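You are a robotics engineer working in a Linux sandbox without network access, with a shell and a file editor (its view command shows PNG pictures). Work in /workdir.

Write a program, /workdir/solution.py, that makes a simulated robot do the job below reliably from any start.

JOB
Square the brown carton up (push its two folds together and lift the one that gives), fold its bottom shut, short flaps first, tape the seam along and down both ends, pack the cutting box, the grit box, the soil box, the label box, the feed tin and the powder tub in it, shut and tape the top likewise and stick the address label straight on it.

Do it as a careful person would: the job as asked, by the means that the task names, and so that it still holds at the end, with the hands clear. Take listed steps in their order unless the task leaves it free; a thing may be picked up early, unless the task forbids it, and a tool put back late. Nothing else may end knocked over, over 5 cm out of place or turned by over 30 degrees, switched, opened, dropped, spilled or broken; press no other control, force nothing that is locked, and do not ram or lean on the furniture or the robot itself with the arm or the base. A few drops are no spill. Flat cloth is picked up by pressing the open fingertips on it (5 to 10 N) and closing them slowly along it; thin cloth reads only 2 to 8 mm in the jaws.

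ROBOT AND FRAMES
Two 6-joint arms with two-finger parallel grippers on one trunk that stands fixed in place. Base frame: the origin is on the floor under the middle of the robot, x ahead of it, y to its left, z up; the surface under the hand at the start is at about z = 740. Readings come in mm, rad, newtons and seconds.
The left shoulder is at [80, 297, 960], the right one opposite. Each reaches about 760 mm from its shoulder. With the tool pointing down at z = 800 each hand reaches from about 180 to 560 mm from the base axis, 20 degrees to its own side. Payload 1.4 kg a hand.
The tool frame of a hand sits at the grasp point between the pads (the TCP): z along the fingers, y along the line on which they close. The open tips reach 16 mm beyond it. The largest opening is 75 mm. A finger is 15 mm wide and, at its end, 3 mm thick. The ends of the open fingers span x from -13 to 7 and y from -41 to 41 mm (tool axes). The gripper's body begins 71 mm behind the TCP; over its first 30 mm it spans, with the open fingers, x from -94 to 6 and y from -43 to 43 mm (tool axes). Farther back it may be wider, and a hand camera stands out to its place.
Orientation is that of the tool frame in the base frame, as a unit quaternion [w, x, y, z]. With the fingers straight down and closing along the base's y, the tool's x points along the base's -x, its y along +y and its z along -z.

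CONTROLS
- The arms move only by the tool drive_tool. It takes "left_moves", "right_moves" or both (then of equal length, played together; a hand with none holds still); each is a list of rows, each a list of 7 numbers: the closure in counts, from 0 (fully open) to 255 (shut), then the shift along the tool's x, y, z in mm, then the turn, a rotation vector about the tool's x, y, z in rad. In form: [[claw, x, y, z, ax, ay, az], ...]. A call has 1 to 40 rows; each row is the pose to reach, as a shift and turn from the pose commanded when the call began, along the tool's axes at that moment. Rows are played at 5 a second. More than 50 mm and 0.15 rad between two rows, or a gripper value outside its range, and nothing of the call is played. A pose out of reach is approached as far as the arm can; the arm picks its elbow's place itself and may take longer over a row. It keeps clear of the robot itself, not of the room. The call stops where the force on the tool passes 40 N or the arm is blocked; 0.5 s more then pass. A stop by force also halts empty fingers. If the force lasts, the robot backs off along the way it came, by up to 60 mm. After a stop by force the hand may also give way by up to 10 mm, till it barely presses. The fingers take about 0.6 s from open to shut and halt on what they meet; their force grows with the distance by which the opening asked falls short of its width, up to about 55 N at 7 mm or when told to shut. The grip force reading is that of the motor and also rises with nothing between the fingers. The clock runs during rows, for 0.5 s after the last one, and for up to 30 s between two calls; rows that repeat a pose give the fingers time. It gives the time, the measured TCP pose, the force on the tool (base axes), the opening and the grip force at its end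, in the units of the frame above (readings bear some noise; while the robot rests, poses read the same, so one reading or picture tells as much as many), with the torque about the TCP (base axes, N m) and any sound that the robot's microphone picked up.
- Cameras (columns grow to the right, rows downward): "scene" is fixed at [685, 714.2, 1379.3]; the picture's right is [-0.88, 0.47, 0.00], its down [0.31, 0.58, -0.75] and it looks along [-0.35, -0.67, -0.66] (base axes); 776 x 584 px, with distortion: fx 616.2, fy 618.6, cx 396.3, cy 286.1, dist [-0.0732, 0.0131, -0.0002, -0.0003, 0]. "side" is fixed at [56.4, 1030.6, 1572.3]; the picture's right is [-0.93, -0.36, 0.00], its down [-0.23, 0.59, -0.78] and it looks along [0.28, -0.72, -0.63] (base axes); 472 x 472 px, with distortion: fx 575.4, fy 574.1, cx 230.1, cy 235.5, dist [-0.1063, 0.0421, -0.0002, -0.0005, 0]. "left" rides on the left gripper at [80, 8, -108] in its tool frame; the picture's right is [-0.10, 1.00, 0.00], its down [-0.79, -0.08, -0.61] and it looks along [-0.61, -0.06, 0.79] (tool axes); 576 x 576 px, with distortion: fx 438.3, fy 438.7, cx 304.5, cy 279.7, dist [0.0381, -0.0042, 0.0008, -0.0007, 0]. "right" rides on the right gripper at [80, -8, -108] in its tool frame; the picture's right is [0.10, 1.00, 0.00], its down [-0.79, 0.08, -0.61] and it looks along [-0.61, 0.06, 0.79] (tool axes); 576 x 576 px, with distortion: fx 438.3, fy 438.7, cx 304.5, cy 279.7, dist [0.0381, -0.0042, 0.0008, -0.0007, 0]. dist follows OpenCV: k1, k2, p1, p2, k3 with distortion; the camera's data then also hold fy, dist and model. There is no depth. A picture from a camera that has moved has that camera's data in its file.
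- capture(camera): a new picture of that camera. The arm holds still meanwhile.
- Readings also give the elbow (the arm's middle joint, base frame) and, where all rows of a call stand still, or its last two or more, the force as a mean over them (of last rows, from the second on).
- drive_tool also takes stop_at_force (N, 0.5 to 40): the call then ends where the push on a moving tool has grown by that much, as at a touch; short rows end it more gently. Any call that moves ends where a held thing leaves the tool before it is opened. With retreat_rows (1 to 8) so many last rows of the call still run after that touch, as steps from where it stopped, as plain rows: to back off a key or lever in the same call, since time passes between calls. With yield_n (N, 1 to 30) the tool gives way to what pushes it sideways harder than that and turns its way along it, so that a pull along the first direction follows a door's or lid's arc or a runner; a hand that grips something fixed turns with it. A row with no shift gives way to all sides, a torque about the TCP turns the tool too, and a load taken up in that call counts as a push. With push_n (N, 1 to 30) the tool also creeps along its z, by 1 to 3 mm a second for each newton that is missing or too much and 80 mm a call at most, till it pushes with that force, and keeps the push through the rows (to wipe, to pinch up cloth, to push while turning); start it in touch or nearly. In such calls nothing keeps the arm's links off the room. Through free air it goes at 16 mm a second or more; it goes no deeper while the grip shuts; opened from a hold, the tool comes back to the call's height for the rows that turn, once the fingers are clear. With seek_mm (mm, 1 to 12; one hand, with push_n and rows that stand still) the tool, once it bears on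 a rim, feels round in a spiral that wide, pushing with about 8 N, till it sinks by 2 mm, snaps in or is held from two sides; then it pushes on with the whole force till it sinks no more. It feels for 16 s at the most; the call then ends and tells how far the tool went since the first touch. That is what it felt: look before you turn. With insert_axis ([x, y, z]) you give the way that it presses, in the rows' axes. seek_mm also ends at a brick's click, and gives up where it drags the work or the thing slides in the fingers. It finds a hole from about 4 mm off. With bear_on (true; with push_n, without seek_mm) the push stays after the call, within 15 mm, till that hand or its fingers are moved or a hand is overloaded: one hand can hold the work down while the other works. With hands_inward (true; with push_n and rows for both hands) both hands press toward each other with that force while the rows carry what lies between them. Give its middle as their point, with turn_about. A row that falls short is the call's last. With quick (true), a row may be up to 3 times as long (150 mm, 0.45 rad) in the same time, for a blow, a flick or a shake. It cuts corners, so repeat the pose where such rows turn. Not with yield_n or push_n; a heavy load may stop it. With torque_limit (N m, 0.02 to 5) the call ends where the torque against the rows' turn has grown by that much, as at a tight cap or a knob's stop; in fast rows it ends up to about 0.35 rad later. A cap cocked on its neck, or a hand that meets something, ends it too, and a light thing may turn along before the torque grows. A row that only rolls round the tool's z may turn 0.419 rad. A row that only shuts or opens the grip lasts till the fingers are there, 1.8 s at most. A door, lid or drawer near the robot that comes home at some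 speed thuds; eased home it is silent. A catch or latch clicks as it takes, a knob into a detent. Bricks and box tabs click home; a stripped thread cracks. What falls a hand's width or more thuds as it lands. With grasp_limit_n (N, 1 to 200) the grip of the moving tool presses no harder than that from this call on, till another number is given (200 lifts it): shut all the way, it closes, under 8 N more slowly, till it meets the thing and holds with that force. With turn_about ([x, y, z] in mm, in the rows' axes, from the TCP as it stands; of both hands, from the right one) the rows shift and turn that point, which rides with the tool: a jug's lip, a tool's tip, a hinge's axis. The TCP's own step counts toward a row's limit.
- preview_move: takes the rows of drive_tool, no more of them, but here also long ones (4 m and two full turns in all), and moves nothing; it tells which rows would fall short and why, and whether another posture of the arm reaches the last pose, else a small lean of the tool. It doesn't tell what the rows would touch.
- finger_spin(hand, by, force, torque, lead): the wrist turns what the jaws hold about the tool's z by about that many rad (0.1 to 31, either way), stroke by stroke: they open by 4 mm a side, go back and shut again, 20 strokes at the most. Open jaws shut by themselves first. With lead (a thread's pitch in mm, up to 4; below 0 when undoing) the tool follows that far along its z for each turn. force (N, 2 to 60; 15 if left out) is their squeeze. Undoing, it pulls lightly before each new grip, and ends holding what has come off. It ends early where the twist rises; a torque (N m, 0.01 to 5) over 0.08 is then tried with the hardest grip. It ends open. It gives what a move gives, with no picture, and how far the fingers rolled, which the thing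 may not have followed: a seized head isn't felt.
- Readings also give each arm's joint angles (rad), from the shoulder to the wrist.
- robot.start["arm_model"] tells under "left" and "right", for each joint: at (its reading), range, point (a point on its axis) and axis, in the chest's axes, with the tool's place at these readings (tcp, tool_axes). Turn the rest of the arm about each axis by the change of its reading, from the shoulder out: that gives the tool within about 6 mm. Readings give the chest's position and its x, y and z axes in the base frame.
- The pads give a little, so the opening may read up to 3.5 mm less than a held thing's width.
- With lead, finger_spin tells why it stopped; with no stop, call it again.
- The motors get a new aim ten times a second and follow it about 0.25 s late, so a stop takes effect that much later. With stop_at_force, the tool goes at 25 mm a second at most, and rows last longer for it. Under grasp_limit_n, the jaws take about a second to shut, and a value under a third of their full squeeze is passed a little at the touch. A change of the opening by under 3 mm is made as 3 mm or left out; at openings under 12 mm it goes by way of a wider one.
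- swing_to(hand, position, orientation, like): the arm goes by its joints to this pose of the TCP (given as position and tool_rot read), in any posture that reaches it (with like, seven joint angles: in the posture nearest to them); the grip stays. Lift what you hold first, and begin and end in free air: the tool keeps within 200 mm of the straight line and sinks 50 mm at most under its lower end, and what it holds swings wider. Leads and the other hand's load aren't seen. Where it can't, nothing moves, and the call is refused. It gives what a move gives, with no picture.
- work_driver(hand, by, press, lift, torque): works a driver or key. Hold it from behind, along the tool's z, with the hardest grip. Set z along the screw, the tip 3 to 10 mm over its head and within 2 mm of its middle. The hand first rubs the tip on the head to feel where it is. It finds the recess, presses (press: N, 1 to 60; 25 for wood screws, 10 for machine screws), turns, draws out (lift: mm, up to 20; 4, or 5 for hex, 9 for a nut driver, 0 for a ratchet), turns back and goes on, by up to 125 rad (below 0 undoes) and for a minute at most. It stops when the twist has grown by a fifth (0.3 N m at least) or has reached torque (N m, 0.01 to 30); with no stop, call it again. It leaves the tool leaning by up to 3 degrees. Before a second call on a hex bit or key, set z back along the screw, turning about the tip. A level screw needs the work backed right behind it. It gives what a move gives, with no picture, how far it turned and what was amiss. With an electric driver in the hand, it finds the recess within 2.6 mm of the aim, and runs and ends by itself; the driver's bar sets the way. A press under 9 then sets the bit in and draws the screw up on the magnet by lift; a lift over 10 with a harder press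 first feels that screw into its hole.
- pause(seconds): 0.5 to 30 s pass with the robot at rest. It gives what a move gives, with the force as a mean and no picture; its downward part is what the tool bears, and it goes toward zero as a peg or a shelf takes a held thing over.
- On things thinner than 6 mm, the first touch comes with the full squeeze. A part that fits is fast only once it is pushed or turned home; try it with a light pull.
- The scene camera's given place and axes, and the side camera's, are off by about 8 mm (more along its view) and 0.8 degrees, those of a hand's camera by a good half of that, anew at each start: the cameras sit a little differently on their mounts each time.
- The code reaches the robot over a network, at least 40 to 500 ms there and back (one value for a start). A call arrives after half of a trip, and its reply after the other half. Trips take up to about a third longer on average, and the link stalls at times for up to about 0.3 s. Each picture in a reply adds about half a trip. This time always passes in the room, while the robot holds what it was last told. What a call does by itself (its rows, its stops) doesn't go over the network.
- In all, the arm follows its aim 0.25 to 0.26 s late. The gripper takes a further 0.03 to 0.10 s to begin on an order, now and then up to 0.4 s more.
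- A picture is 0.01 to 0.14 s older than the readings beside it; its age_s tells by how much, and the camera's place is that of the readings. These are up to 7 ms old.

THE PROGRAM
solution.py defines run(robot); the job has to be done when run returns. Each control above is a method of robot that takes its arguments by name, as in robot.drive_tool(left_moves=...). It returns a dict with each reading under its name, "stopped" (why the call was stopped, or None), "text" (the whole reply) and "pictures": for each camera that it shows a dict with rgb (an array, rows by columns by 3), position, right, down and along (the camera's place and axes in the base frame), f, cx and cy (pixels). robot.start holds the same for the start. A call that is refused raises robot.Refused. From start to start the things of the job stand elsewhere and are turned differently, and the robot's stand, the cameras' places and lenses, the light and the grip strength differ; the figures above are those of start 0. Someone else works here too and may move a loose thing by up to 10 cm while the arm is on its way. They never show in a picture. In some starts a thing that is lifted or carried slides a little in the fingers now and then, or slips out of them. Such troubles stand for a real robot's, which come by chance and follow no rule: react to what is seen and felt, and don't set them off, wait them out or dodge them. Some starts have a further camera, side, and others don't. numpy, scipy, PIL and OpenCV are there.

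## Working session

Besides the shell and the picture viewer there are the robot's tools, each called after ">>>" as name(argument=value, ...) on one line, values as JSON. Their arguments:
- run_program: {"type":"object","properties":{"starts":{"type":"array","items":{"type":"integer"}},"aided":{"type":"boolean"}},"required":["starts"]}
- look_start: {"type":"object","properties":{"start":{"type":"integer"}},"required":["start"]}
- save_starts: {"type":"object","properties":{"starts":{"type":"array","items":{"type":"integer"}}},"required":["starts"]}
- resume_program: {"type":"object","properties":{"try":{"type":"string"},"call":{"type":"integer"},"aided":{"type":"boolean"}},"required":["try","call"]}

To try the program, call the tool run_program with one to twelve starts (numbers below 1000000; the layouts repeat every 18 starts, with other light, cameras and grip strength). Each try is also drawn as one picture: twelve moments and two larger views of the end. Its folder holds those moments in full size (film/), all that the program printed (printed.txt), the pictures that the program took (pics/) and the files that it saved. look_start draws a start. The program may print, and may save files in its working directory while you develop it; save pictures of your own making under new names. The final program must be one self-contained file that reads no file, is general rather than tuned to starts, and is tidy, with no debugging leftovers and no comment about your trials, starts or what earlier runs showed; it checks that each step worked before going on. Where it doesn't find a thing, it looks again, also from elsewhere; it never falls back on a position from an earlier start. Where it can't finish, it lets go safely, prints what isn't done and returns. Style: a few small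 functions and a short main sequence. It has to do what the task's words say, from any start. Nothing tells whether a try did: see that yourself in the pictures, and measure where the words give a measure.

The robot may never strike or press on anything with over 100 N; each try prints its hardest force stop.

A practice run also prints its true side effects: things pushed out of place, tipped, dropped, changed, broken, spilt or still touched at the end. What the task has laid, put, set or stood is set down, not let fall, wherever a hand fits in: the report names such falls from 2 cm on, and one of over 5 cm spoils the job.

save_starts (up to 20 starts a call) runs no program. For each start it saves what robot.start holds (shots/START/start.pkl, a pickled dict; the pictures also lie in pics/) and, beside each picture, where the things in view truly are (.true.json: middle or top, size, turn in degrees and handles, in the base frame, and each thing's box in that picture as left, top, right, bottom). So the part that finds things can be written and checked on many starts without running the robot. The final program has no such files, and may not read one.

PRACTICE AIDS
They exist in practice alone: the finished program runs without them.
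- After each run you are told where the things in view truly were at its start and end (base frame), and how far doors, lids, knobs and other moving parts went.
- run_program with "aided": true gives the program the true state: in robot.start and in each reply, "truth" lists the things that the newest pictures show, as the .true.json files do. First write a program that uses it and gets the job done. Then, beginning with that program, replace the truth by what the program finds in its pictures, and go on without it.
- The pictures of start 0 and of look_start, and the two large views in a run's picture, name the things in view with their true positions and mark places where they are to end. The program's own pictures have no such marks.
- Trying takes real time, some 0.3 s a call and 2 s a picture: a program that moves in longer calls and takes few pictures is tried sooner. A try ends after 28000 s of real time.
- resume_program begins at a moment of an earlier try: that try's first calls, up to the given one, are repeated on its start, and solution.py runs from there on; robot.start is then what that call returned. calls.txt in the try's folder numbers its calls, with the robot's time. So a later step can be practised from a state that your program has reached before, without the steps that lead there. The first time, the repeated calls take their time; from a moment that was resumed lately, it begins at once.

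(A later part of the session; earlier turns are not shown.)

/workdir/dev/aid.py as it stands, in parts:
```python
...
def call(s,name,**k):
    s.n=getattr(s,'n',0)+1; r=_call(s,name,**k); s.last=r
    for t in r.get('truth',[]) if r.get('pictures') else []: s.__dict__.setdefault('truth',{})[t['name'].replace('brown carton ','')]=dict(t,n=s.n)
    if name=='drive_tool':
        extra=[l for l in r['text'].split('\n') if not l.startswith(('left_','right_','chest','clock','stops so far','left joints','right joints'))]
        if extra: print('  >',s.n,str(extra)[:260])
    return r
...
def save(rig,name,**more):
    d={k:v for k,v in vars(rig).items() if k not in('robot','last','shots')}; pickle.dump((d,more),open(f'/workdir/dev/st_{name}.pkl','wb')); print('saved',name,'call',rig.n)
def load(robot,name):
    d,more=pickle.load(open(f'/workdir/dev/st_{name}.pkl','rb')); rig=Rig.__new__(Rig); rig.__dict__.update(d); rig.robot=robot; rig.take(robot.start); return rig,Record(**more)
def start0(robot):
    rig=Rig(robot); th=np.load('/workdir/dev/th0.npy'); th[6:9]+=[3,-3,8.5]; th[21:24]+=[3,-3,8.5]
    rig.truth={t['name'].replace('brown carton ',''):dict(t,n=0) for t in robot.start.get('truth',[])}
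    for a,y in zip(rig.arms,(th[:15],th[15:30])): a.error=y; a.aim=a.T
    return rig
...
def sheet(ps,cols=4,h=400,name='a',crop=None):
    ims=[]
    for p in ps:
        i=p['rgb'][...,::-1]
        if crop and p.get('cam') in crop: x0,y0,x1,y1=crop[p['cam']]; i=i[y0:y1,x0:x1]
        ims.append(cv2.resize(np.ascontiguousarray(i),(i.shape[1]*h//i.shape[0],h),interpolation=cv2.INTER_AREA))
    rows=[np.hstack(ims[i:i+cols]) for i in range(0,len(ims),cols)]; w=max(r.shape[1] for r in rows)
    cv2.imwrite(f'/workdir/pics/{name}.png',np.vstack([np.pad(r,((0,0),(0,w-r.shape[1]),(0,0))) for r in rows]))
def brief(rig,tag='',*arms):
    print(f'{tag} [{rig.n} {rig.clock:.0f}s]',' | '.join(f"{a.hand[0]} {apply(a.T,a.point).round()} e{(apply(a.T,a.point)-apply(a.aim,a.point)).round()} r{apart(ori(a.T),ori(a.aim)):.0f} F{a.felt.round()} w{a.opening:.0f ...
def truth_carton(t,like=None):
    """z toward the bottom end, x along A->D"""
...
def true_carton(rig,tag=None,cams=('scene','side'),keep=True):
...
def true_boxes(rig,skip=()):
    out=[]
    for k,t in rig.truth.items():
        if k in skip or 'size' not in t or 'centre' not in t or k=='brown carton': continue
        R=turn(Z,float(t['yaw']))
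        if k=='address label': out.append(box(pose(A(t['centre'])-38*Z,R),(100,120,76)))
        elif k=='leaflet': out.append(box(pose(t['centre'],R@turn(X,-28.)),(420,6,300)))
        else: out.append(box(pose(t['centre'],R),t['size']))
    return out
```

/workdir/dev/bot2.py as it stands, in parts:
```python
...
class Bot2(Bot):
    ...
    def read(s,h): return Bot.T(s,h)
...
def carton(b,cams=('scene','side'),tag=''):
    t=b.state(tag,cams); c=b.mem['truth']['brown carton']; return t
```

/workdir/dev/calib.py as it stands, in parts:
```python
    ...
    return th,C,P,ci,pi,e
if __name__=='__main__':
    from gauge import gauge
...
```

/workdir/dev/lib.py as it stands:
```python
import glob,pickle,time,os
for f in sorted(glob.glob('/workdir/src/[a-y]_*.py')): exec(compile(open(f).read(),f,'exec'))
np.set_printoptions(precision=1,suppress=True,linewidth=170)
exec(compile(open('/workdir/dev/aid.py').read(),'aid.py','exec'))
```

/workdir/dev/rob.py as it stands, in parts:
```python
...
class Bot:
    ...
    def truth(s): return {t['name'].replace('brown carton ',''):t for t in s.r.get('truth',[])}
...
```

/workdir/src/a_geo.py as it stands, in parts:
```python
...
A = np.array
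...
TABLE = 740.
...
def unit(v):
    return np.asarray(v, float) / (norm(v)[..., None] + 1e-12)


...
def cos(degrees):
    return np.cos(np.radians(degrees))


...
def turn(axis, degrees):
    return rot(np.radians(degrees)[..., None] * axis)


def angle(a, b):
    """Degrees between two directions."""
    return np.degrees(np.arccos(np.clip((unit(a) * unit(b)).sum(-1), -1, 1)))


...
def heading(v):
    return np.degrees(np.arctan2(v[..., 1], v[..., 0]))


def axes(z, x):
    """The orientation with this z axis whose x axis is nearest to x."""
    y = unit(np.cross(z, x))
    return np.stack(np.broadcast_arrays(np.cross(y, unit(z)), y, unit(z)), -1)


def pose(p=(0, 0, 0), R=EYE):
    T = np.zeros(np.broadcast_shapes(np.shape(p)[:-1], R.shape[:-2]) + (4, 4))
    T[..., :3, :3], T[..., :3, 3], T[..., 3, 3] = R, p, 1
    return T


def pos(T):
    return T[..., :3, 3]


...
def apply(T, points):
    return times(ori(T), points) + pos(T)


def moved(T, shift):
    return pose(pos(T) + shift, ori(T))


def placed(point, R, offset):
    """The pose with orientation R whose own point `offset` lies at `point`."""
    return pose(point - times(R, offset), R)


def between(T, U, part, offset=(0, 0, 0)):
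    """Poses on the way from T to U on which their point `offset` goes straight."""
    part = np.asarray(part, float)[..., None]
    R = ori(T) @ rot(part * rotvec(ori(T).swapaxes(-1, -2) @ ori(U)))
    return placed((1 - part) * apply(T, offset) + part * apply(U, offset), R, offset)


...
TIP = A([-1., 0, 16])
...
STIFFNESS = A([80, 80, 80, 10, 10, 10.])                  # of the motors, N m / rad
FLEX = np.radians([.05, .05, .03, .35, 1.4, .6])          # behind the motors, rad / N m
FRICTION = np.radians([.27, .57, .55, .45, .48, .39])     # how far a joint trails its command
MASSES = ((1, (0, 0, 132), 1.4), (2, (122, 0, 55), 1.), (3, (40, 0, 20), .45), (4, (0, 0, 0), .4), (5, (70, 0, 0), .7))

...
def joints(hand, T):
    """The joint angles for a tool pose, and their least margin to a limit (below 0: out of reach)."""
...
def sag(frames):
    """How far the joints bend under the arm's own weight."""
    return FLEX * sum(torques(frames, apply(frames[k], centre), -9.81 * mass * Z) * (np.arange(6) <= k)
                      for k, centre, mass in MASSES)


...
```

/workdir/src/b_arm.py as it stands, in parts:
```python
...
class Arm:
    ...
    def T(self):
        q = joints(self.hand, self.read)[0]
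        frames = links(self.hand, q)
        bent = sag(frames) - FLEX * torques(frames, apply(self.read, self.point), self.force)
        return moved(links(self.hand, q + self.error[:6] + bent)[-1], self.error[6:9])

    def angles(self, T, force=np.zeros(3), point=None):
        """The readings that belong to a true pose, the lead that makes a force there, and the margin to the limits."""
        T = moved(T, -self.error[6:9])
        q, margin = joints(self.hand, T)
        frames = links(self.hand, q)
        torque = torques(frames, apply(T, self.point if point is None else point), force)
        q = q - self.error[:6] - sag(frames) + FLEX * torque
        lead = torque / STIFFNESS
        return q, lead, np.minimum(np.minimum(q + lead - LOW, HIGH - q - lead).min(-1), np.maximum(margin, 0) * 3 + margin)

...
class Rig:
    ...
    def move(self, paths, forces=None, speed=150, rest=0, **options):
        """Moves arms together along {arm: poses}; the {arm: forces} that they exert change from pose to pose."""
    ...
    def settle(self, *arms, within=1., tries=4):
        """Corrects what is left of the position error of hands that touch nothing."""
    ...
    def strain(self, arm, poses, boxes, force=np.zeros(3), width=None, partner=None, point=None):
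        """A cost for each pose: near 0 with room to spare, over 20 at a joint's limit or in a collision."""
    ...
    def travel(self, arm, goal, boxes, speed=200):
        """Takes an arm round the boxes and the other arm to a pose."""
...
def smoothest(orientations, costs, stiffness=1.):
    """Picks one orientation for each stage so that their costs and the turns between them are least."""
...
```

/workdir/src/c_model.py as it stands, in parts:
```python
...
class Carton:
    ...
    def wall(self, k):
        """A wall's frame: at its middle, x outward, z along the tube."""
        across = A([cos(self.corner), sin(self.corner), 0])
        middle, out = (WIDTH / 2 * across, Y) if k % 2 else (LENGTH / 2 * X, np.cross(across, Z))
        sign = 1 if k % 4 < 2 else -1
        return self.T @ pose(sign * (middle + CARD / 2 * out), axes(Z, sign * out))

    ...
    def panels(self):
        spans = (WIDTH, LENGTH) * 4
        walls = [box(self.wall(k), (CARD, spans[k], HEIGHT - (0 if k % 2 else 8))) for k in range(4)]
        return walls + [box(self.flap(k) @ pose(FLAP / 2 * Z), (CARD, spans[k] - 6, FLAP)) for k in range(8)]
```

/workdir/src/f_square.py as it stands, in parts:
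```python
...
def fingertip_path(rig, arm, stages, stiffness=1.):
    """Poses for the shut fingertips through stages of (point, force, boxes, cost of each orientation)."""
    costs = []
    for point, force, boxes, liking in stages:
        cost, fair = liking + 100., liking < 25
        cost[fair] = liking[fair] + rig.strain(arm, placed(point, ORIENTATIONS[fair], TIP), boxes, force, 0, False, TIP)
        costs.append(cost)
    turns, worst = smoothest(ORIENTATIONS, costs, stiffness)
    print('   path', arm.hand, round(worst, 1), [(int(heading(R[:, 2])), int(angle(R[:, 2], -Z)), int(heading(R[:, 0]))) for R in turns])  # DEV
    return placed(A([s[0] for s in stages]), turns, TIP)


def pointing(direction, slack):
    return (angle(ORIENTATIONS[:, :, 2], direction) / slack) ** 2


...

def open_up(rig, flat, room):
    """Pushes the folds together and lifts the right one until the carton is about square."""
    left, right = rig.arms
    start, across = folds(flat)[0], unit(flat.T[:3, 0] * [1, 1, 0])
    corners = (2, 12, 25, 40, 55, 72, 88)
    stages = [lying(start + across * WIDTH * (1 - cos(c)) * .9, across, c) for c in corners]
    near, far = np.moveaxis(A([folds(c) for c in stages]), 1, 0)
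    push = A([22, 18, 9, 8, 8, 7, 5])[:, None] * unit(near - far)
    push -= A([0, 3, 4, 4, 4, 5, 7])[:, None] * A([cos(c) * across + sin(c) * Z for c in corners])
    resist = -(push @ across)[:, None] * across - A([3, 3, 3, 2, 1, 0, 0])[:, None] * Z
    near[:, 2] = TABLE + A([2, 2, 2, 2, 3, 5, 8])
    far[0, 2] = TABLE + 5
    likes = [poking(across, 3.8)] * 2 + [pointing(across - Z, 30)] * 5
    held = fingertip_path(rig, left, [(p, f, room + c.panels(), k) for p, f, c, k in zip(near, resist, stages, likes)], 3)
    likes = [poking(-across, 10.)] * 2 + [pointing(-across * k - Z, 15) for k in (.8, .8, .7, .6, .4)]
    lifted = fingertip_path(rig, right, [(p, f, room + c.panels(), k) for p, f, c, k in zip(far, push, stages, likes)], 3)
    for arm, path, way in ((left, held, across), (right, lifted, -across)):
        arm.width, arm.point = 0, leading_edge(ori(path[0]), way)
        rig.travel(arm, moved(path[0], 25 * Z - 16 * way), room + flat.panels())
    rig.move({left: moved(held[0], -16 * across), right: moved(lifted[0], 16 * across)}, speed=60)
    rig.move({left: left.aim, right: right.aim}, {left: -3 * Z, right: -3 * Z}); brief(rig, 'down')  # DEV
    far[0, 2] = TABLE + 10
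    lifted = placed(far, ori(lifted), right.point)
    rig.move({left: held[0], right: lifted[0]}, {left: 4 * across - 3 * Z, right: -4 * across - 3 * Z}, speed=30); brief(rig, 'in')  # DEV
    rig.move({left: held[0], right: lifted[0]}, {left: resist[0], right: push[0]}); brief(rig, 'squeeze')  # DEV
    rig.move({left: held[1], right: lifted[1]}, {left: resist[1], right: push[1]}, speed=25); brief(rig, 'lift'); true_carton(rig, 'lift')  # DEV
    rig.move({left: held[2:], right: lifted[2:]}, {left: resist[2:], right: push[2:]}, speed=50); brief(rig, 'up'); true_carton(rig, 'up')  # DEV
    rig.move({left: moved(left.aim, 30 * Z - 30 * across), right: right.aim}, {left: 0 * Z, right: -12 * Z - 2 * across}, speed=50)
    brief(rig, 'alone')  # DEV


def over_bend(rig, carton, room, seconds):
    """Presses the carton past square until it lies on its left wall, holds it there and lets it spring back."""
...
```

View /workdir/pics/a.png

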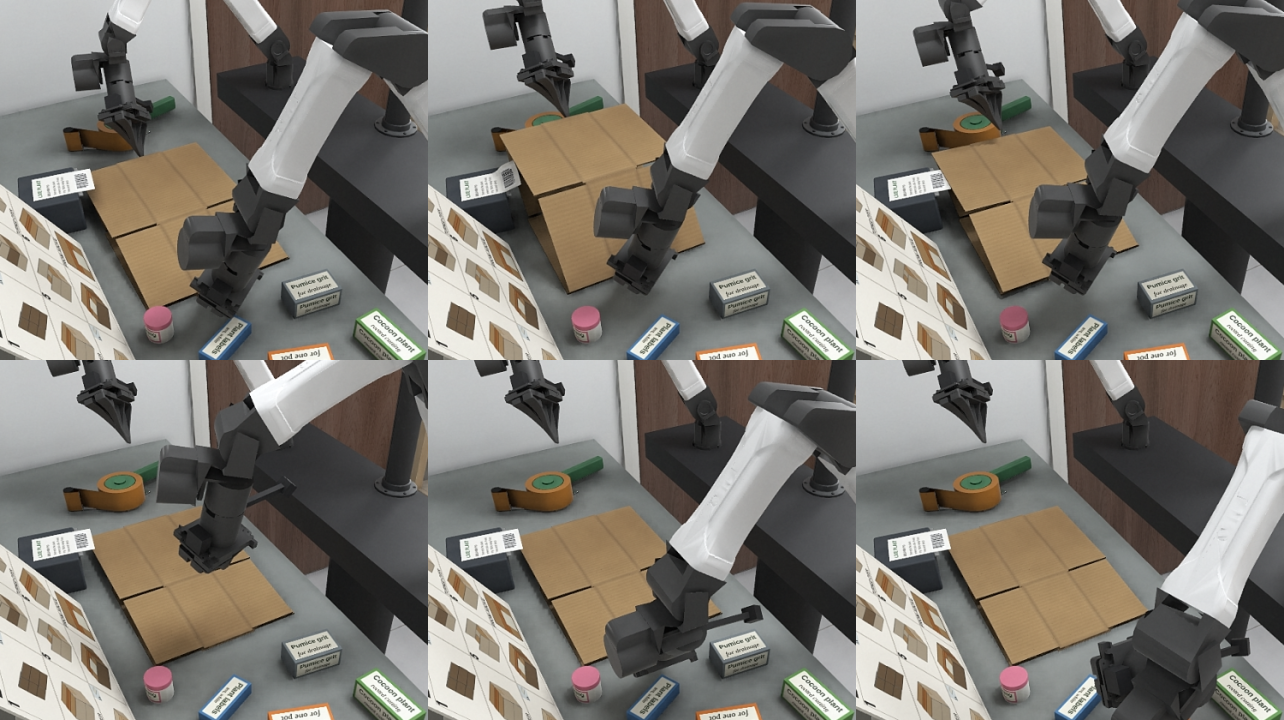

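```bash
cd /workdir/dev; cat > lay.py <<'E'
from lib import *
import json
def truth_of(s):
    t={}
    for f in glob.glob(f'/workdir/shots/{s}/pics/*.true.json'): t.update({x['name'].replace('brown carton ',''):x for x in json.load(open(f))['things']})
    return t
if __name__=='__main__':
  for s in range(18):
    t=truth_of(s); c=truth_carton(t); F=pose(pos(c.T)*[1,1,0],axes(Z,-c.T[:3,2])); I=inv(F)
    def corners(k): v=t[k]; return apply(I@pose(v['centre'],turn(Z,float(v['yaw']))),A([(a,b,0) for a in(-.5,.5) for b in(-.5,.5)])*v['size'])
    out=f"{s:2d} {pos(c.T)[:2].round()} {heading(F[:3,0]):.0f}"
    if 'address label' in t: L=corners('address label'); out+=f" label x{L[:,0].min():.0f} y{L[:,1].mean():.0f}"
    if 'green tape gun' in t: G=corners('green tape gun'); out+=f" gun ymax{G[:,1].max():.0f} x{G[:,0].mean():.0f}"
    for k in t:
        if k.split()[-1] in('box','tin','tub'): P=corners(k); out+=f" {k[0]}({P[:,0].mean():.0f},{P[:,1].min():.0f})"
    print(out)
E
python lay.py
```

```text
 0 [428. -64.] -0 label x122 y-126 c(-159,393) g(-114,273) s(-19,387) l(13,238) f(95,400) p(131,226)
 1 [345. -64.] 4 label x279 y-159 c(-46,247) g(72,247) s(-59,390) l(91,439) f(188,77) p(208,0)
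 2 [ 325. -170.] -0 label x168 y-140 c(-61,425) g(-63,315) s(201,417) l(59,353) f(68,453) p(188,219)
 3 [ 373. -106.] 7 label x194 y-143 c(137,398) g(31,282) s(-11,407) l(173,321) f(230,395) p(215,240)
 4 [ 438. -140.] 7 label x300 y-170 c(120,335) g(29,240) s(253,364) l(138,433) f(271,153) p(194,256)
 5 [ 414. -128.] -25 label x286 y23 c(-224,329) g(-116,223) s(-23,370) l(-151,461) f(119,194) p(12,280)
 6 [325. -70.] -0 label x168 y-140 c(-117,424) g(-95,269) s(64,390) l(99,227) f(199,199) p(210,427)
 7 [413. -38.] -14 label x191 y-155 c(-185,213) g(-44,390) s(-88,222) l(-206,137) f(89,401) p(18,260)
 8 [ 459. -114.] -18 label x163 y-46 c(-185,345) g(-156,232) s(-136,468) l(-54,333) f(-256,432) p(21,419)
 9 [418. -79.] -5 label x274 y-137 c(-33,294) g(-79,431) s(67,362) l(190,385) f(193,235) p(301,462)
10 [ 432. -242.] -13 label x185 y-97 c(-205,343) g(-140,241) s(-15,245) l(-63,376) f(33,403) p(176,470)
11 [ 325. -120.] -0 label x168 y-140 c(-78,304) g(-85,435) s(86,336) l(-33,217) f(193,371) p(-128,230)
12 [ 425. -120.] -0 label x168 y-140 c(-111,355) g(49,332) s(35,419) l(-76,240) f(-131,435) p(164,297)
13 [ 525. -220.] -0 label x168 y-140 c(-76,399) g(-72,282) s(111,429) l(-155,226) f(73,331) p(204,426)
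14 [ 414. -157.] -25 label x205 y-41 c(-98,383) g(-138,187) s(49,312) l(-185,303) f(30,476) p(-40,259)
15 [ 325. -170.] -0 label x168 y-140 c(-105,279) g(-89,439) s(35,436) l(35,229) f(128,337) p(184,109)
16 [ 399. -140.] -5 label x200 y-98 gun ymax-215 x87 c(-113,420) g(20,459) s(179,288) l(-99,370) f(129,428) p(214,91)
17 [414.  11.] -0 label x192 y-137 c(-180,366) g(-107,251) s(-50,375) l(1,267) f(96,302) p(97,424)
```

```bash
cd /workdir; python - <<'E'
s=open('src/b_arm.py').read()
s=s.replace("sag(frames) - FLEX * torques","sag(frames) - GIVE * torques").replace("sag(frames) + FLEX * torque","sag(frames) + GIVE * torque")
open('src/b_arm.py','w').write(s)
s=open('src/a_geo.py').read()
s=s.replace("# behind the motors, rad / N m\n","# behind the motors, rad / N m\nGIVE = FLEX / 2                                           # the same under a load on the tool\n")
open('src/a_geo.py','w').write(s)
s=open('src/f_square.py').read()
s=s.replace("A([3, 3, 3, 2, 1, 0, 0])[:, None] * Z","A([3, 2, 0, 0, 0, 0, 0])[:, None] * Z")
s=s.replace("near[:, 2] = TABLE + A([2, 2, 2, 2, 3, 5, 8])","near += A([-1, -1, 3, 8, 13, 16, 18])[:, None] * Z + A([0, 0, 0, 3, 2, 0, -4])[:, None] * across")
s=s.replace("WIDTH * (1 - cos(c)) * .9","WIDTH * max(0, cos(25) - cos(c))")
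s=s.replace("25 * Z - 16 * way","25 * Z - 10 * way").replace("moved(held[0], -16 * across), right: moved(lifted[0], 16 * across)","moved(held[0], -8 * across), right: moved(lifted[0], 12 * across)")
s=s.replace("{left: -3 * Z, right: -3 * Z}","{left: -1.5 * Z, right: -1.5 * Z}").replace("4 * across - 3 * Z","4 * across - 2 * Z")
s=s.replace('''def open_up(''','''def drag(rig, flat, shift, room):
    """Slides the flat carton with a fingertip on its middle."""
    arm, top = rig.right, pos(flat.T) * [1, 1, 0] + (TABLE + 13) * Z
    path = fingertip_path(rig, arm, [(p, -6 * Z, room + flat.panels(), pointing(-Z, 30)) for p in (top, top + shift)], 20)
    arm.width, arm.point = 0, TIP
    rig.travel(arm, moved(path[0], 25 * Z), room + flat.panels())
    rig.move({arm: path[[0, 0, 1, 1]]}, {arm: [0 * Z, -6 * Z, -6 * Z + 3 * unit(shift), 0 * Z]}, speed=50)
    rig.move({arm: moved(path[1], 40 * Z)})


def open_up(''')
open('src/f_square.py','w').write(s)
E
cat > dev/exp.py <<'E'
from lib import *
def run(robot):
    rig=start0(robot); flat=true_carton(rig,'flat',keep=False)
    rig.truth['green tape gun']=dict(centre=[395,-446,769],size=[307,125,58],yaw=19,n=0); rig.truth['leaflet']=dict(centre=[712,126,873],size=0,yaw=-89,n=0); room=true_boxes(rig)
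    try:
        drag(rig,flat,-35*X,room); flat=true_carton(rig,'flat',keep=False)
        open_up(rig,flat,room); c=true_carton(rig,'alone'); save(rig,'sq',room=room)
        if c.corner>70: over_bend(rig,c,room,16); c=true_carton(rig,'free'); save(rig,'lie',room=room,c=c)
    finally: sheet([p for p in rig.shots if p['cam']=='scene'],3,360,crop={'scene':(100,0,600,420)})
E
rm -f dev/log.txt pics/a.png
```

```text
(no output)
```

>>> run_program(starts=[0], aided=true)

```text
start 0: the program ran to its end; ended at 64 s after 38 calls; force stops 0; side effects: none; picture: runs/031_start0/film.png
truly, at the start (base frame, mm): brown carton middle [429.0, 21.0, 742.0], turned -90.0 degrees; cutting box middle [272.0, 385.0, 760.0], turned 95.0 degrees; brown carton inside top [384.0, 21.0, 828.0], turned -90.0 degrees; grit box middle [316.0, 240.0, 759.0], turned 174.0 degrees; soil box middle [412.0, 363.0, 760.0], turned -18.0 degrees; label box middle [443.0, 209.0, 752.0], turned 26.0 degrees; feed tin middle [526.0, 367.0, 759.0], turned 14.0 degrees; powder tub middle [561.0, 184.0, 760.0], turned 93.0 degrees; address label middle [611.0, -191.0, 815.0], turned -98.0 degrees; brown carton front bottom flap middle [335.0, 22.0, 742.0], turned to 0.0 degrees (shut 90.0, open 0.0); brown carton left bottom flap middle [339.0, 57.0, 749.0], turned to 0.0 degrees (shut 90.0, open 0.0); brown carton back bottom flap middle [334.0, -148.0, 752.0], turned to 0.0 degrees (shut 90.0, open 0.0); brown carton left wall middle [429.0, 56.0, 749.0], turned to 2.0 degrees (shut 90.0, open 0.0); brown carton back wall middle [428.0, -149.0, 752.0], turned to 178.0 degrees (shut 90.0, open 0.0); brown carton left top flap middle [519.0, 56.0, 749.0], turned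 to 0.0 degrees (shut 90.0, open 0.0); brown carton front top flap middle [523.0, 21.0, 742.0], turned to 0.0 degrees (shut 90.0, open 0.0)
truly, at the end (base frame, mm): brown carton middle [403.0, -58.0, 860.0], turned -92.0 degrees; cutting box middle [272.0, 385.0, 760.0], turned 95.0 degrees; grit box middle [316.0, 240.0, 759.0], turned 174.0 degrees; soil box middle [412.0, 363.0, 760.0], turned -18.0 degrees; label box middle [443.0, 209.0, 752.0], turned 26.0 degrees; feed tin middle [526.0, 367.0, 759.0], turned 14.0 degrees; powder tub middle [561.0, 184.0, 760.0], turned 93.0 degrees; address label middle [611.0, -191.0, 815.0], turned -98.0 degrees; brown carton back wall middle [407.0, 115.0, 861.0], turned to 77.0 degrees (shut 90.0, open 0.0); brown carton back top flap middle [501.0, 113.0, 861.0], turned to 0.1 degrees (shut 90.0, open 0.0); brown carton back bottom flap middle [313.0, 118.0, 861.0], turned to 0.1 degrees (shut 90.0, open 0.0); brown carton left wall middle [406.0, 56.0, 742.0], turned to 103.0 degrees (shut 90.0, open 0.0); brown carton left top flap middle [495.0, 53.0, 742.0], turned to 0.0 degrees (shut 90.0, open 0.0); brown carton left bottom flap middle [316.0, 58.0, 742.0], turned to 0.0 degrees (shut 90.0, open 0.0); brown carton right wall middle [404.0, 2.0, 979.0], turned to 103.0 degrees (shut 90.0, open 0.0); brown carton right top flap middle [494.0, -1.0, 979.0], turned to 0.0 degrees (shut 90.0, open 0.0)
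truly, parts that move: brown carton front bottom flap turns from 90 (shut) to 0 (open) degrees: 0 at the start, 0 to 0.1 on the way, 0 at the end; brown carton left bottom flap turns from 90 (shut) to 0 (open) degrees: 0 at the start, 0 to 0 on the way, 0 at the end; brown carton back bottom flap turns from 90 (shut) to 0 (open) degrees: 0 at the start, 0 to 0.1 on the way, 0.1 at the end; brown carton left wall turns from 90 (shut) to 0 (open) degrees: 2 at the start, 2 to 135 on the way, 103 at the end; brown carton back wall turns from 90 (shut) to 0 (open) degrees: 178 at the start, 45 to 178 on the way, 77 at the end; brown carton left top flap turns from 90 (shut) to 0 (open) degrees: 0 at the start, 0 to 0 on the way, 0 at the end; brown carton front top flap turns from 90 (shut) to 0 (open) degrees: 0 at the start, 0 to 0 on the way, 0 at the end; brown carton back top flap turns from 90 (shut) to 0 (open) degrees: 0 at the start, 0 to 0.1 on the way, 0.1 at the end
```

```bash
cd /workdir/dev; cut -c1-400 log.txt
```

```text
flat [4 2s] at [428. -64. 747.] x [  -1. -100.    0.] z [-100.    1.    0.] corner 2 [0. 0. 0. 0. 0. 0. 0. 0.]
   path right 0.0 [(0, 5, -53), (0, 5, -53)]
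flat [9 10s] at [402. -63. 747.] x [   0. -100.    0.] z [-100.   -0.    0.] corner 2 [0. 0. 0. 0. 0. 0. 0. 0.]
   path left 1.5 [(-97, 28, 171), (-97, 28, 171), (-97, 28, 171), (-97, 28, 171), (-97, 28, 171), (-89, 44, -178), (-89, 44, -178)]
   path right 1.9 [(47, 44, -173), (47, 44, -173), (60, 35, -166), (72, 24, -163), (72, 24, -163), (72, 24, -163), (72, 24, -163)]
down [13 19s] l [404. 146. 744.] e[-5.  0. -0.] r0 F[-4.  1.  3.] w0 | r [ 401. -276.  749.] e[-4.  1. -0.] r1 F[-0. -1.  4.] w0
in [14 20s] l [405. 136. 744.] e[-3. -2. -0.] r1 F[-2.  5.  4.] w0 | r [ 399. -269.  750.] e[-3. -1. -0.] r1 F[ 3. -6. -1.] w0
squeeze [15 22s] l [406. 137. 743.] e[-2. -1. -2.] r0 F[-1. 22.  3.] w0 | r [ 400. -270.  749.] e[-1. -2. -1.] r1 F[  1. -24.  -0.] w0
lift [16 24s] l [406. 137. 742.] e[-2. -1. -2.] r0 F[-3. 22.  1.] w0 | r [ 397. -267.  775.] e[-5. -2. -4.] r1 F[ -2. -21.  -1.] w0
lift [18 24s] at [404. -60. 760.] x [  -2. -100.   -0.] z [-100.    2.    0.] corner 11 [ 0.  0.  0.  0. -0.  0.  0.  0.]
up [19 29s] l [411.   3. 757.] e[ 2.  8. -7.] r2 F[-2.  7. -0.] w0 | r [ 398. -243.  916.] e[-4.  9.  2.] r2 F[ 1. -2.  9.] w0
up [21 29s] at [ 405. -116.  836.] x [  -6. -100.   -7.] z [-100.    6.   -0.] corner 90 [-0.  0.  0.  0. -0.  0.  0.  0.]
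alone [22 31s] l [407.  27. 790.] e[-2.  1. -3.] r1 F[ 5. -1. -2.] w0 | r [ 398. -250.  915.] e[-4.  2.  1.] r1 F[-2. -2. 12.] w0
alone [24 31s] at [ 403. -119.  828.] x [  -5. -100.    0.] z [-100.    5.   -0.] corner 84 [-0.  0.  0.  0. -0.  0.  0.  0.]
saved sq call 24
   path left 0.9 [(-64, 23, -125), (-64, 23, -125), (-64, 23, -125), (-77, 35, -137), (-89, 44, -150), (-82, 56, -154), (-82, 56, -154), (-82, 56, -154)]
on top [26 37s] l [402. -95. 917.] e[-2. -1.  1.] r0 F[-0.  1.  9.] w0 | r [ 398. -253.  915.] e[-4. -1.  1.] r1 F[-2. -2. 11.] w0
handed [30 40s] at [406. -71. 819.] x [  -5. -100.    0.] z [-100.    5.    0.] corner 117 [-0.  0.  0.  0. -0.  0.  0.  0.]
bent [31 44s] l [401.  83. 805.] e[-12.   1.  -1.] r3 F[-5.  2.  7.] w0 | r [ 399. -308.  974.] e[ 0. -1.  0.] r0 F[-2.  1. -2.] w0
bent [33 44s] at [403. -29. 828.] x [ -2. -71.  71.] z [-100.    2.    0.] corner 135 [-0.  0.  0.  0. -0.  0.  0.  0.]
rel [35 63s] l [417. 147. 827.] e[ 0.  1. -1.] r0 F[-4. -2.  2.] w0 | r [ 400. -308.  974.] e[ 1. -1.  1.] r0 F[-2.  0. -0.] w0
free [38 64s] at [405.  28. 861.] x [ -1. -23.  97.] z [-100.    2.   -0.] corner 103 [-0.  0.  0.  0. -0.  0.  0.  0.]
saved lie call 38
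```

View /workdir/pics/a.png

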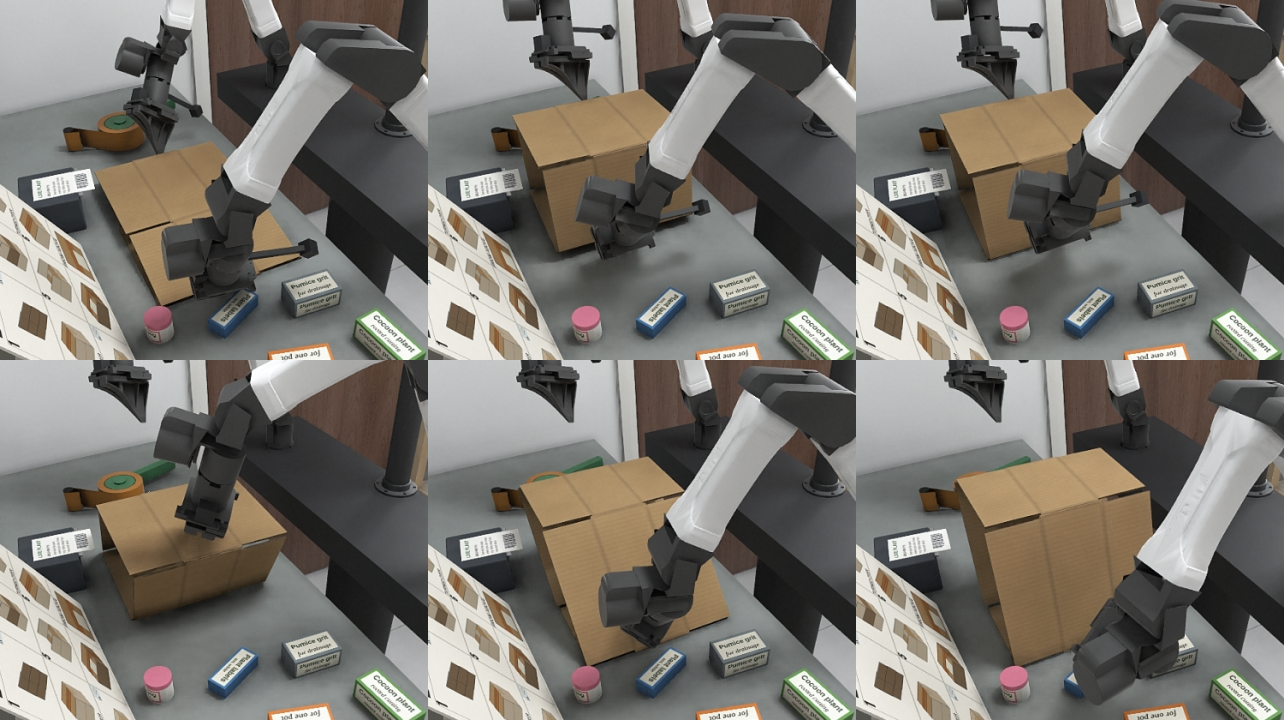

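```bash
cd /workdir; cat > src/g_turn.py <<'E'

# ---------------------------------------------------------------- turning the carton between both hands

SQUEEZE = 7.


def wall_hold(rig, arm, stages, room):
    """The best way for a hand to bear on its long wall through the stages: with spread tips that steer, and with shut ones."""
    k = 1 if stages[0].T[1, 1] * arm.side > 0 else 3
    walls = A([c.wall(k) @ pose(CARD / 2 * X) for c in stages])
    boxes = [room + [box(c.T, (LENGTH + 7, WIDTH + 7, HEIGHT + 2 * FLAP))] for c in stages]
    forces = -SQUEEZE * walls[:, :3, 0]
    leans, spins = np.arange(-40, 41, 10), np.arange(0, 360, 15)
    local = turn(X, spins)[:, None] @ axes(-X, Z) @ turn(Y, leans)
    costs = A([rig.strain(arm, placed(pos(w), (ori(w) @ local).reshape(-1, 3, 3), TIP), b, f, 70, False, TIP).reshape(len(spins), -1)
               for w, b, f in zip(walls, boxes, forces)]) + (leans / 40) ** 2
    spin = (costs.min(2).max(0) + costs.min(2).mean(0)).argmin()
    turns, worst = smoothest(local[spin], costs[:, spin])
    spread = Record(path=placed(pos(walls), ori(walls) @ turns, TIP), cost=worst, width=70, forces=forces)
    print('   spread', arm.hand, round(worst, 1), spins[spin], [int(angle(R[:, 2], -X)) for R in turns])  # DEV
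    if worst < 4:
        return [spread]
    path = fingertip_path(rig, arm, [(pos(w), f, b, pointing(f, 35)) for w, b, f in zip(walls, boxes, forces)], 3)
    return [spread, Record(path=path, cost=4 + rig.worst, width=0, forces=forces)]


def somersault(carton, place, degrees):
    """Stages from a carton on the table to one turned head over heels that stands at a place (a level frame)."""
    stages = [carton]
    level = pose(pos(carton.T), axes(Z, np.cross(carton.T[:3, 1] * np.sign(carton.T[1, 1]), Z)))
    own = ori(level).T @ ori(carton.T)
    parts = np.linspace(0, 1, int(abs(degrees) / 22) + 1)
    for part, lift in [(p, 28) for p in parts] + [(1, -1)]:
        frame = between(level, place, part)
        R = ori(frame) @ turn(Y, part * degrees) @ own
        height = np.abs(R[2]) @ (LENGTH / 2 + CARD, WIDTH / 2 + CARD, HEIGHT / 2 + FLAP)
        stages.append(carton.but(T=pose((*pos(frame)[:2], TABLE + height + lift), R)))
    return stages


def carry(rig, stages, room):
    """Squeezes the carton between both hands and takes it through the stages."""
    pairs = [p for p in itertools.product(*[wall_hold(rig, arm, stages, room) for arm in rig.arms]) if p[0].width or p[1].width]
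    holds = dict(zip(rig.arms, min(pairs, key=lambda p: p[0].cost + p[1].cost)))
    for arm, hold in holds.items():
        arm.width, arm.point = hold.width, TIP
        rig.travel(arm, moved(hold.path[0], -22 * unit(hold.forces[0])), room + stages[0].panels())
    rig.move({a: moved(h.path[0], -6 * unit(h.forces[0])) for a, h in holds.items()}, speed=50)
    rig.settle(*rig.arms, within=1.5, tries=2)
    rig.move({a: h.path[[0, 0]] for a, h in holds.items()}, {a: [0 * Z, h.forces[0]] for a, h in holds.items()}, speed=30, rest=2)
    brief(rig, 'squeezed'); true_carton(rig, 'sq')  # DEV
    n = len(stages) // 2  # DEV
    rig.move({a: h.path[1:n + 1] for a, h in holds.items()}, {a: h.forces[1:n + 1] for a, h in holds.items()}, speed=70); brief(rig, 'mid'); true_carton(rig, 'mid')  # DEV
    rig.move({a: h.path[n + 1:-1] for a, h in holds.items()}, {a: h.forces[n + 1:-1] for a, h in holds.items()}, speed=70); brief(rig, 'over'); true_carton(rig, 'over')  # DEV
    rig.move({a: h.path[[-1, -1]] for a, h in holds.items()}, {a: [h.forces[-1], 0 * Z] for a, h in holds.items()}, speed=30)
    rig.move({a: moved(a.aim, -30 * unit(h.forces[-1])) for a, h in holds.items()}, speed=60)

E
sed -i 's/    turns, worst = smoothest(ORIENTATIONS, costs, stiffness)/    turns, worst = smoothest(ORIENTATIONS, costs, stiffness); rig.worst = worst/' src/f_square.py
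cat > dev/exp.py <<'E'
from lib import *
def run(robot):
    rig,m=load(robot,'sq'); room=m.room; c=true_carton(rig,None,())
    c=truth_carton({k:v for k,v in rig.truth.items() if v['n']>22})
    try:
        over_bend(rig,c,room,4); del rig.shots[:]; c=true_carton(rig,'free'); save(rig,'lie',room=room,c=c)
        carry(rig,somersault(c,pose((400,-20,0)),90),room); c=true_carton(rig,'stood'); save(rig,'stood',room=room,c=c)
    finally: sheet([p for p in rig.shots if p['cam']=='scene'],3,360,crop={'scene':(100,0,600,420)})
E
rm -f dev/log.txt pics/a.png
```

```text
(no output)
```

>>> resume_program(try="031_start0", call=24, aided=true)

```text
start 0: the program ran to its end; ended at 72 s after 31 calls; force stops 0; side effects: none; picture: runs/032_start0/film.png
truly, at the start (base frame, mm): brown carton middle [429.0, 21.0, 742.0], turned -90.0 degrees; cutting box middle [272.0, 385.0, 760.0], turned 95.0 degrees; brown carton inside top [384.0, 21.0, 828.0], turned -90.0 degrees; grit box middle [316.0, 240.0, 759.0], turned 174.0 degrees; soil box middle [412.0, 363.0, 760.0], turned -18.0 degrees; label box middle [443.0, 209.0, 752.0], turned 26.0 degrees; feed tin middle [526.0, 367.0, 759.0], turned 14.0 degrees; powder tub middle [561.0, 184.0, 760.0], turned 93.0 degrees; address label middle [611.0, -191.0, 815.0], turned -98.0 degrees; brown carton front bottom flap middle [335.0, 22.0, 742.0], turned to 0.0 degrees (shut 90.0, open 0.0); brown carton left bottom flap middle [339.0, 57.0, 749.0], turned to 0.0 degrees (shut 90.0, open 0.0); brown carton back bottom flap middle [334.0, -148.0, 752.0], turned to 0.0 degrees (shut 90.0, open 0.0); brown carton left wall middle [429.0, 56.0, 749.0], turned to 2.0 degrees (shut 90.0,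 open 0.0); brown carton back wall middle [428.0, -149.0, 752.0], turned to 178.0 degrees (shut 90.0, open 0.0); brown carton left top flap middle [519.0, 56.0, 749.0], turned to 0.0 degrees (shut 90.0, open 0.0); brown carton front top flap middle [523.0, 21.0, 742.0], turned to 0.0 degrees (shut 90.0, open 0.0)
truly, at the end (base frame, mm): brown carton middle [378.0, -103.0, 876.0], turned 0.0 degrees; cutting box middle [272.0, 385.0, 760.0], turned 95.0 degrees; grit box middle [316.0, 240.0, 759.0], turned 174.0 degrees; soil box middle [412.0, 363.0, 760.0], turned -18.0 degrees; label box middle [443.0, 209.0, 752.0], turned 26.0 degrees; feed tin middle [526.0, 367.0, 759.0], turned 14.0 degrees; powder tub middle [561.0, 184.0, 760.0], turned 93.0 degrees; address label middle [611.0, -191.0, 815.0], turned -98.0 degrees; brown carton back wall middle [347.0, 68.0, 876.0], turned to 79.7 degrees (shut 90.0, open 0.0); brown carton front bottom flap middle [378.0, -103.0, 970.0], turned to 0.1 degrees (shut 90.0, open 0.0); brown carton front top flap middle [378.0, -103.0, 783.0], turned to 0.1 degrees (shut 90.0, open 0.0); brown carton back bottom flap middle [347.0, 67.0, 970.0], turned to 0.1 degrees (shut 90.0, open 0.0); brown carton back top flap middle [347.0, 67.0, 783.0], turned to 0.6 degrees (shut 90.0, open 0.0); brown carton right wall middle [484.0, -17.0, 876.0], turned to 100.3 degrees (shut 90.0, open 0.0); brown carton right bottom flap middle [484.0, -17.0, 966.0], turned to 0.0 degrees (shut 90.0, open 0.0); brown carton right top flap middle [484.0, -17.0, 787.0], turned to 0.0 degrees (shut 90.0, open 0.0)
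truly, parts that move: brown carton front bottom flap turns from 90 (shut) to 0 (open) degrees: 0 at the start, 0 to 0.1 on the way, 0.1 at the end; brown carton left bottom flap turns from 90 (shut) to 0 (open) degrees: 0 at the start, 0 to 0 on the way, 0 at the end; brown carton back bottom flap turns from 90 (shut) to 0 (open) degrees: 0 at the start, 0 to 0.1 on the way, 0.1 at the end; brown carton left wall turns from 90 (shut) to 0 (open) degrees: 2 at the start, 2 to 135 on the way, 95.6 at the end; brown carton back wall turns from 90 (shut) to 0 (open) degrees: 178 at the start, 45 to 178 on the way, 79.7 at the end; brown carton left top flap turns from 90 (shut) to 0 (open) degrees: 0 at the start, 0 to 0 on the way, 0 at the end; brown carton front top flap turns from 90 (shut) to 0 (open) degrees: 0 at the start, 0 to 0.1 on the way, 0.1 at the end; brown carton back top flap turns from 90 (shut) to 0 (open) degrees: 0 at the start, 0 to 0.6 on the way, 0.6 at the end
```

```bash
cd /workdir/dev; cut -c1-400 log.txt
```

```text
   path left 0.9 [(-64, 23, -125), (-64, 23, -125), (-64, 23, -125), (-77, 35, -137), (-89, 44, -150), (-82, 56, -154), (-82, 56, -154), (-82, 56, -154)]
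on top [26 37s] l [402. -94. 917.] e[-2. -1.  1.] r0 F[-2. -1. 10.] w0 | r [ 398. -253.  914.] e[-4. -1.  1.] r1 F[-2. -1. 10.] w0
handed [30 41s] at [406. -70. 818.] x [  -5. -100.   -0.] z [-100.    5.    0.] corner 118 [-0.  0.  0.  0. -0.  0.  0.  0.]
bent [31 44s] l [404.  82. 805.] e[-10.   0.  -1.] r2 F[-4.  1.  7.] w0 | r [ 398. -308.  973.] e[-1. -1. -1.] r0 F[-3.  1. -1.] w0
bent [33 44s] at [407. -30. 828.] x [ -1. -71.  71.] z [-100.    1.    0.] corner 135 [-0.  0.  0.  0. -0.  0.  0.  0.]
rel [35 51s] l [417. 146. 827.] e[ 0.  0. -1.] r1 F[-2. -1.  0.] w0 | r [ 399. -308.  973.] e[-0. -1. -1.] r0 F[-2.  1. -2.] w0
free [38 52s] at [407.  42. 863.] x [ -0. -11.  99.] z [-100.    1.   -0.] corner 96 [-0.  0.  0.  0. -0.  0.  0.  0.]
saved lie call 38
   spread left 0.2 30 [10, 10, 10, 10, 10, 20, 20]
   spread right 1.3 135 [20, 20, 20, 20, 20, 20, 20]
squeezed [43 62s] l [407. 130. 864.] e[-2. -0.  0.] r0 F[ 1.  6. -1.] w70 | r [407. -46. 863.] e[ 0. -0.  1.] r0 F[-1. -9.  1.] w70
sq [45 62s] at [408.  46. 863.] x [ -0. -11.  99.] z [-100.    1.   -0.] corner 96 [-0.  0.  0.  0. -0.  0.  0.  0.]
mid [46 65s] l [405. 100. 955.] e[ 0.  1. -3.] r1 F[-2.  6. -0.] w70 | r [404. -78. 959.] e[ 2. -1.  1.] r1 F[-5. -7. -2.] w70
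mid [48 65s] at [402.  15. 954.] x [ 70. -10.  71.] z [-71.   3.  71.] corner 96 [ 0.  0.  0.  0. -0.  0.  0.  0.]
over [49 68s] l [397.  62. 905.] e[-4. -6.  1.] r1 F[-5.  1.  2.] w70 | r [ 402. -109.  903.] e[ 2. -0. -1.] r1 F[-7. -0.  0.] w70
over [51 68s] at [372. -18. 893.] x [ 99. -10.   9.] z [-8.  6. 99.] corner 113 [ 0.  0.  0.  0. -0.  0.  0.  0.]
stood [55 72s] at [362. -18. 876.] x [100.   0.   0.] z [ -0.  -0. 100.] corner 100 [ 0.  0.  0.  0. -0.  1.  0.  0.]
saved stood call 55
```

View /workdir/pics/a.png

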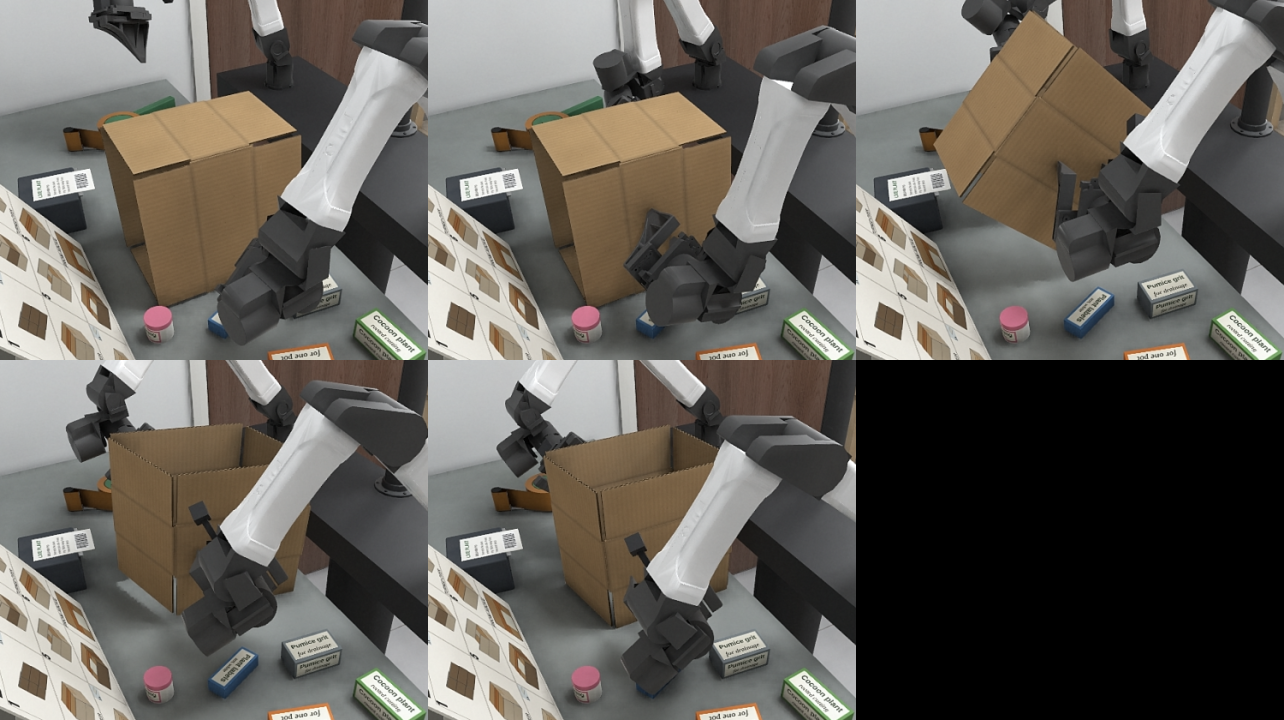

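```bash
cd /workdir; python - <<'E'
s=open('src/g_turn.py').read()
a=s.index("    n = len(stages) // 2"); b=s.index("    rig.move({a: h.path[[-1, -1]]")
s=s[:a]+'''    for i in range(1, len(stages) - 1):
        rig.move({a: h.path[i] for a, h in holds.items()}, {a: h.forces[i] for a, h in holds.items()}, speed=70); brief(rig, 'mid'); c = true_carton(rig, 'mid')  # DEV
        print('     ', [[apply(inv(c.wall(k)), apply(a.T, (-1, y, 16))).round() for y in (-37, 37)] for a, k in zip(rig.arms, (1, 3))], [np.degrees(joints(a.hand, a.read)[0]).round() for a in rig.arms])
'''+s[b:]
open('src/g_turn.py','w').write(s)
E
cat > dev/exp.py <<'E'
from lib import *
def run(robot):
    rig,m=load(robot,'lie'); room=m.room; c=m.c
    try:
        carry(rig,somersault(c,pose((400,-20,0)),90),room); c=true_carton(rig,'stood'); save(rig,'stood',room=room,c=c)
    finally: sheet([p for p in rig.shots if p['cam']=='side'][2:],3,360,crop={'side':(100,20,472,392)})
E
rm -f dev/log.txt pics/a.png
```

```text
(no output)
```

>>> resume_program(try="032_start0", call=38, aided=true)

```text
start 0: the program ran to its end; ended at 76 s after 26 calls; force stops 0; side effects: none; picture: runs/033_start0/film.png
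truly, at the start (base frame, mm): brown carton middle [429.0, 21.0, 742.0], turned -90.0 degrees; cutting box middle [272.0, 385.0, 760.0], turned 95.0 degrees; brown carton inside top [384.0, 21.0, 828.0], turned -90.0 degrees; grit box middle [316.0, 240.0, 759.0], turned 174.0 degrees; soil box middle [412.0, 363.0, 760.0], turned -18.0 degrees; label box middle [443.0, 209.0, 752.0], turned 26.0 degrees; feed tin middle [526.0, 367.0, 759.0], turned 14.0 degrees; powder tub middle [561.0, 184.0, 760.0], turned 93.0 degrees; address label middle [611.0, -191.0, 815.0], turned -98.0 degrees; brown carton front bottom flap middle [335.0, 22.0, 742.0], turned to 0.0 degrees (shut 90.0, open 0.0); brown carton left bottom flap middle [339.0, 57.0, 749.0], turned to 0.0 degrees (shut 90.0, open 0.0); brown carton back bottom flap middle [334.0, -148.0, 752.0], turned to 0.0 degrees (shut 90.0, open 0.0); brown carton left wall middle [429.0, 56.0, 749.0], turned to 2.0 degrees (shut 90.0, open 0.0); brown carton back wall middle [428.0, -149.0, 752.0], turned to 178.0 degrees (shut 90.0, open 0.0); brown carton left top flap middle [519.0, 56.0, 749.0], turned to 0.0 degrees (shut 90.0, open 0.0); brown carton front top flap middle [523.0, 21.0, 742.0], turned to 0.0 degrees (shut 90.0, open 0.0)
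truly, at the end (base frame, mm): brown carton middle [382.0, -104.0, 876.0], turned 0.0 degrees; cutting box middle [272.0, 385.0, 760.0], turned 95.0 degrees; grit box middle [316.0, 240.0, 759.0], turned 174.0 degrees; soil box middle [412.0, 363.0, 760.0], turned -18.0 degrees; label box middle [443.0, 209.0, 752.0], turned 26.0 degrees; feed tin middle [526.0, 367.0, 759.0], turned 14.0 degrees; powder tub middle [561.0, 184.0, 760.0], turned 93.0 degrees; address label middle [611.0, -191.0, 815.0], turned -98.0 degrees; brown carton back wall middle [352.0, 67.0, 876.0], turned to 79.6 degrees (shut 90.0, open 0.0); brown carton front bottom flap middle [382.0, -104.0, 970.0], turned to 0.1 degrees (shut 90.0, open 0.0); brown carton front top flap middle [382.0, -104.0, 783.0], turned to -0.0 degrees (shut 90.0, open 0.0); brown carton back bottom flap middle [352.0, 67.0, 970.0], turned to 0.1 degrees (shut 90.0, open 0.0); brown carton back top flap middle [352.0, 67.0, 783.0], turned to 0.3 degrees (shut 90.0, open 0.0); brown carton right wall middle [489.0, -18.0, 876.0], turned to 100.4 degrees (shut 90.0, open 0.0); brown carton right bottom flap middle [489.0, -18.0, 966.0], turned to 0.0 degrees (shut 90.0, open 0.0); brown carton right top flap middle [489.0, -18.0, 787.0], turned to 0.0 degrees (shut 90.0, open 0.0)
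truly, parts that move: brown carton front bottom flap turns from 90 (shut) to 0 (open) degrees: 0 at the start, 0 to 0.1 on the way, 0.1 at the end; brown carton left bottom flap turns from 90 (shut) to 0 (open) degrees: 0 at the start, 0 to 0 on the way, 0 at the end; brown carton back bottom flap turns from 90 (shut) to 0 (open) degrees: 0 at the start, 0 to 0.1 on the way, 0.1 at the end; brown carton left wall turns from 90 (shut) to 0 (open) degrees: 2 at the start, 2 to 135 on the way, 94.5 at the end; brown carton back wall turns from 90 (shut) to 0 (open) degrees: 178 at the start, 45 to 178 on the way, 79.6 at the end; brown carton left top flap turns from 90 (shut) to 0 (open) degrees: 0 at the start, 0 to 0 on the way, 0 at the end; brown carton front top flap turns from 90 (shut) to 0 (open) degrees: 0 at the start, 0 to 0 on the way, -0 at the end; brown carton right wall turns from 90 (shut) to 0 (open) degrees: 83.8 at the start, 82.9 to 135 on the way, 100.4 at the end
```

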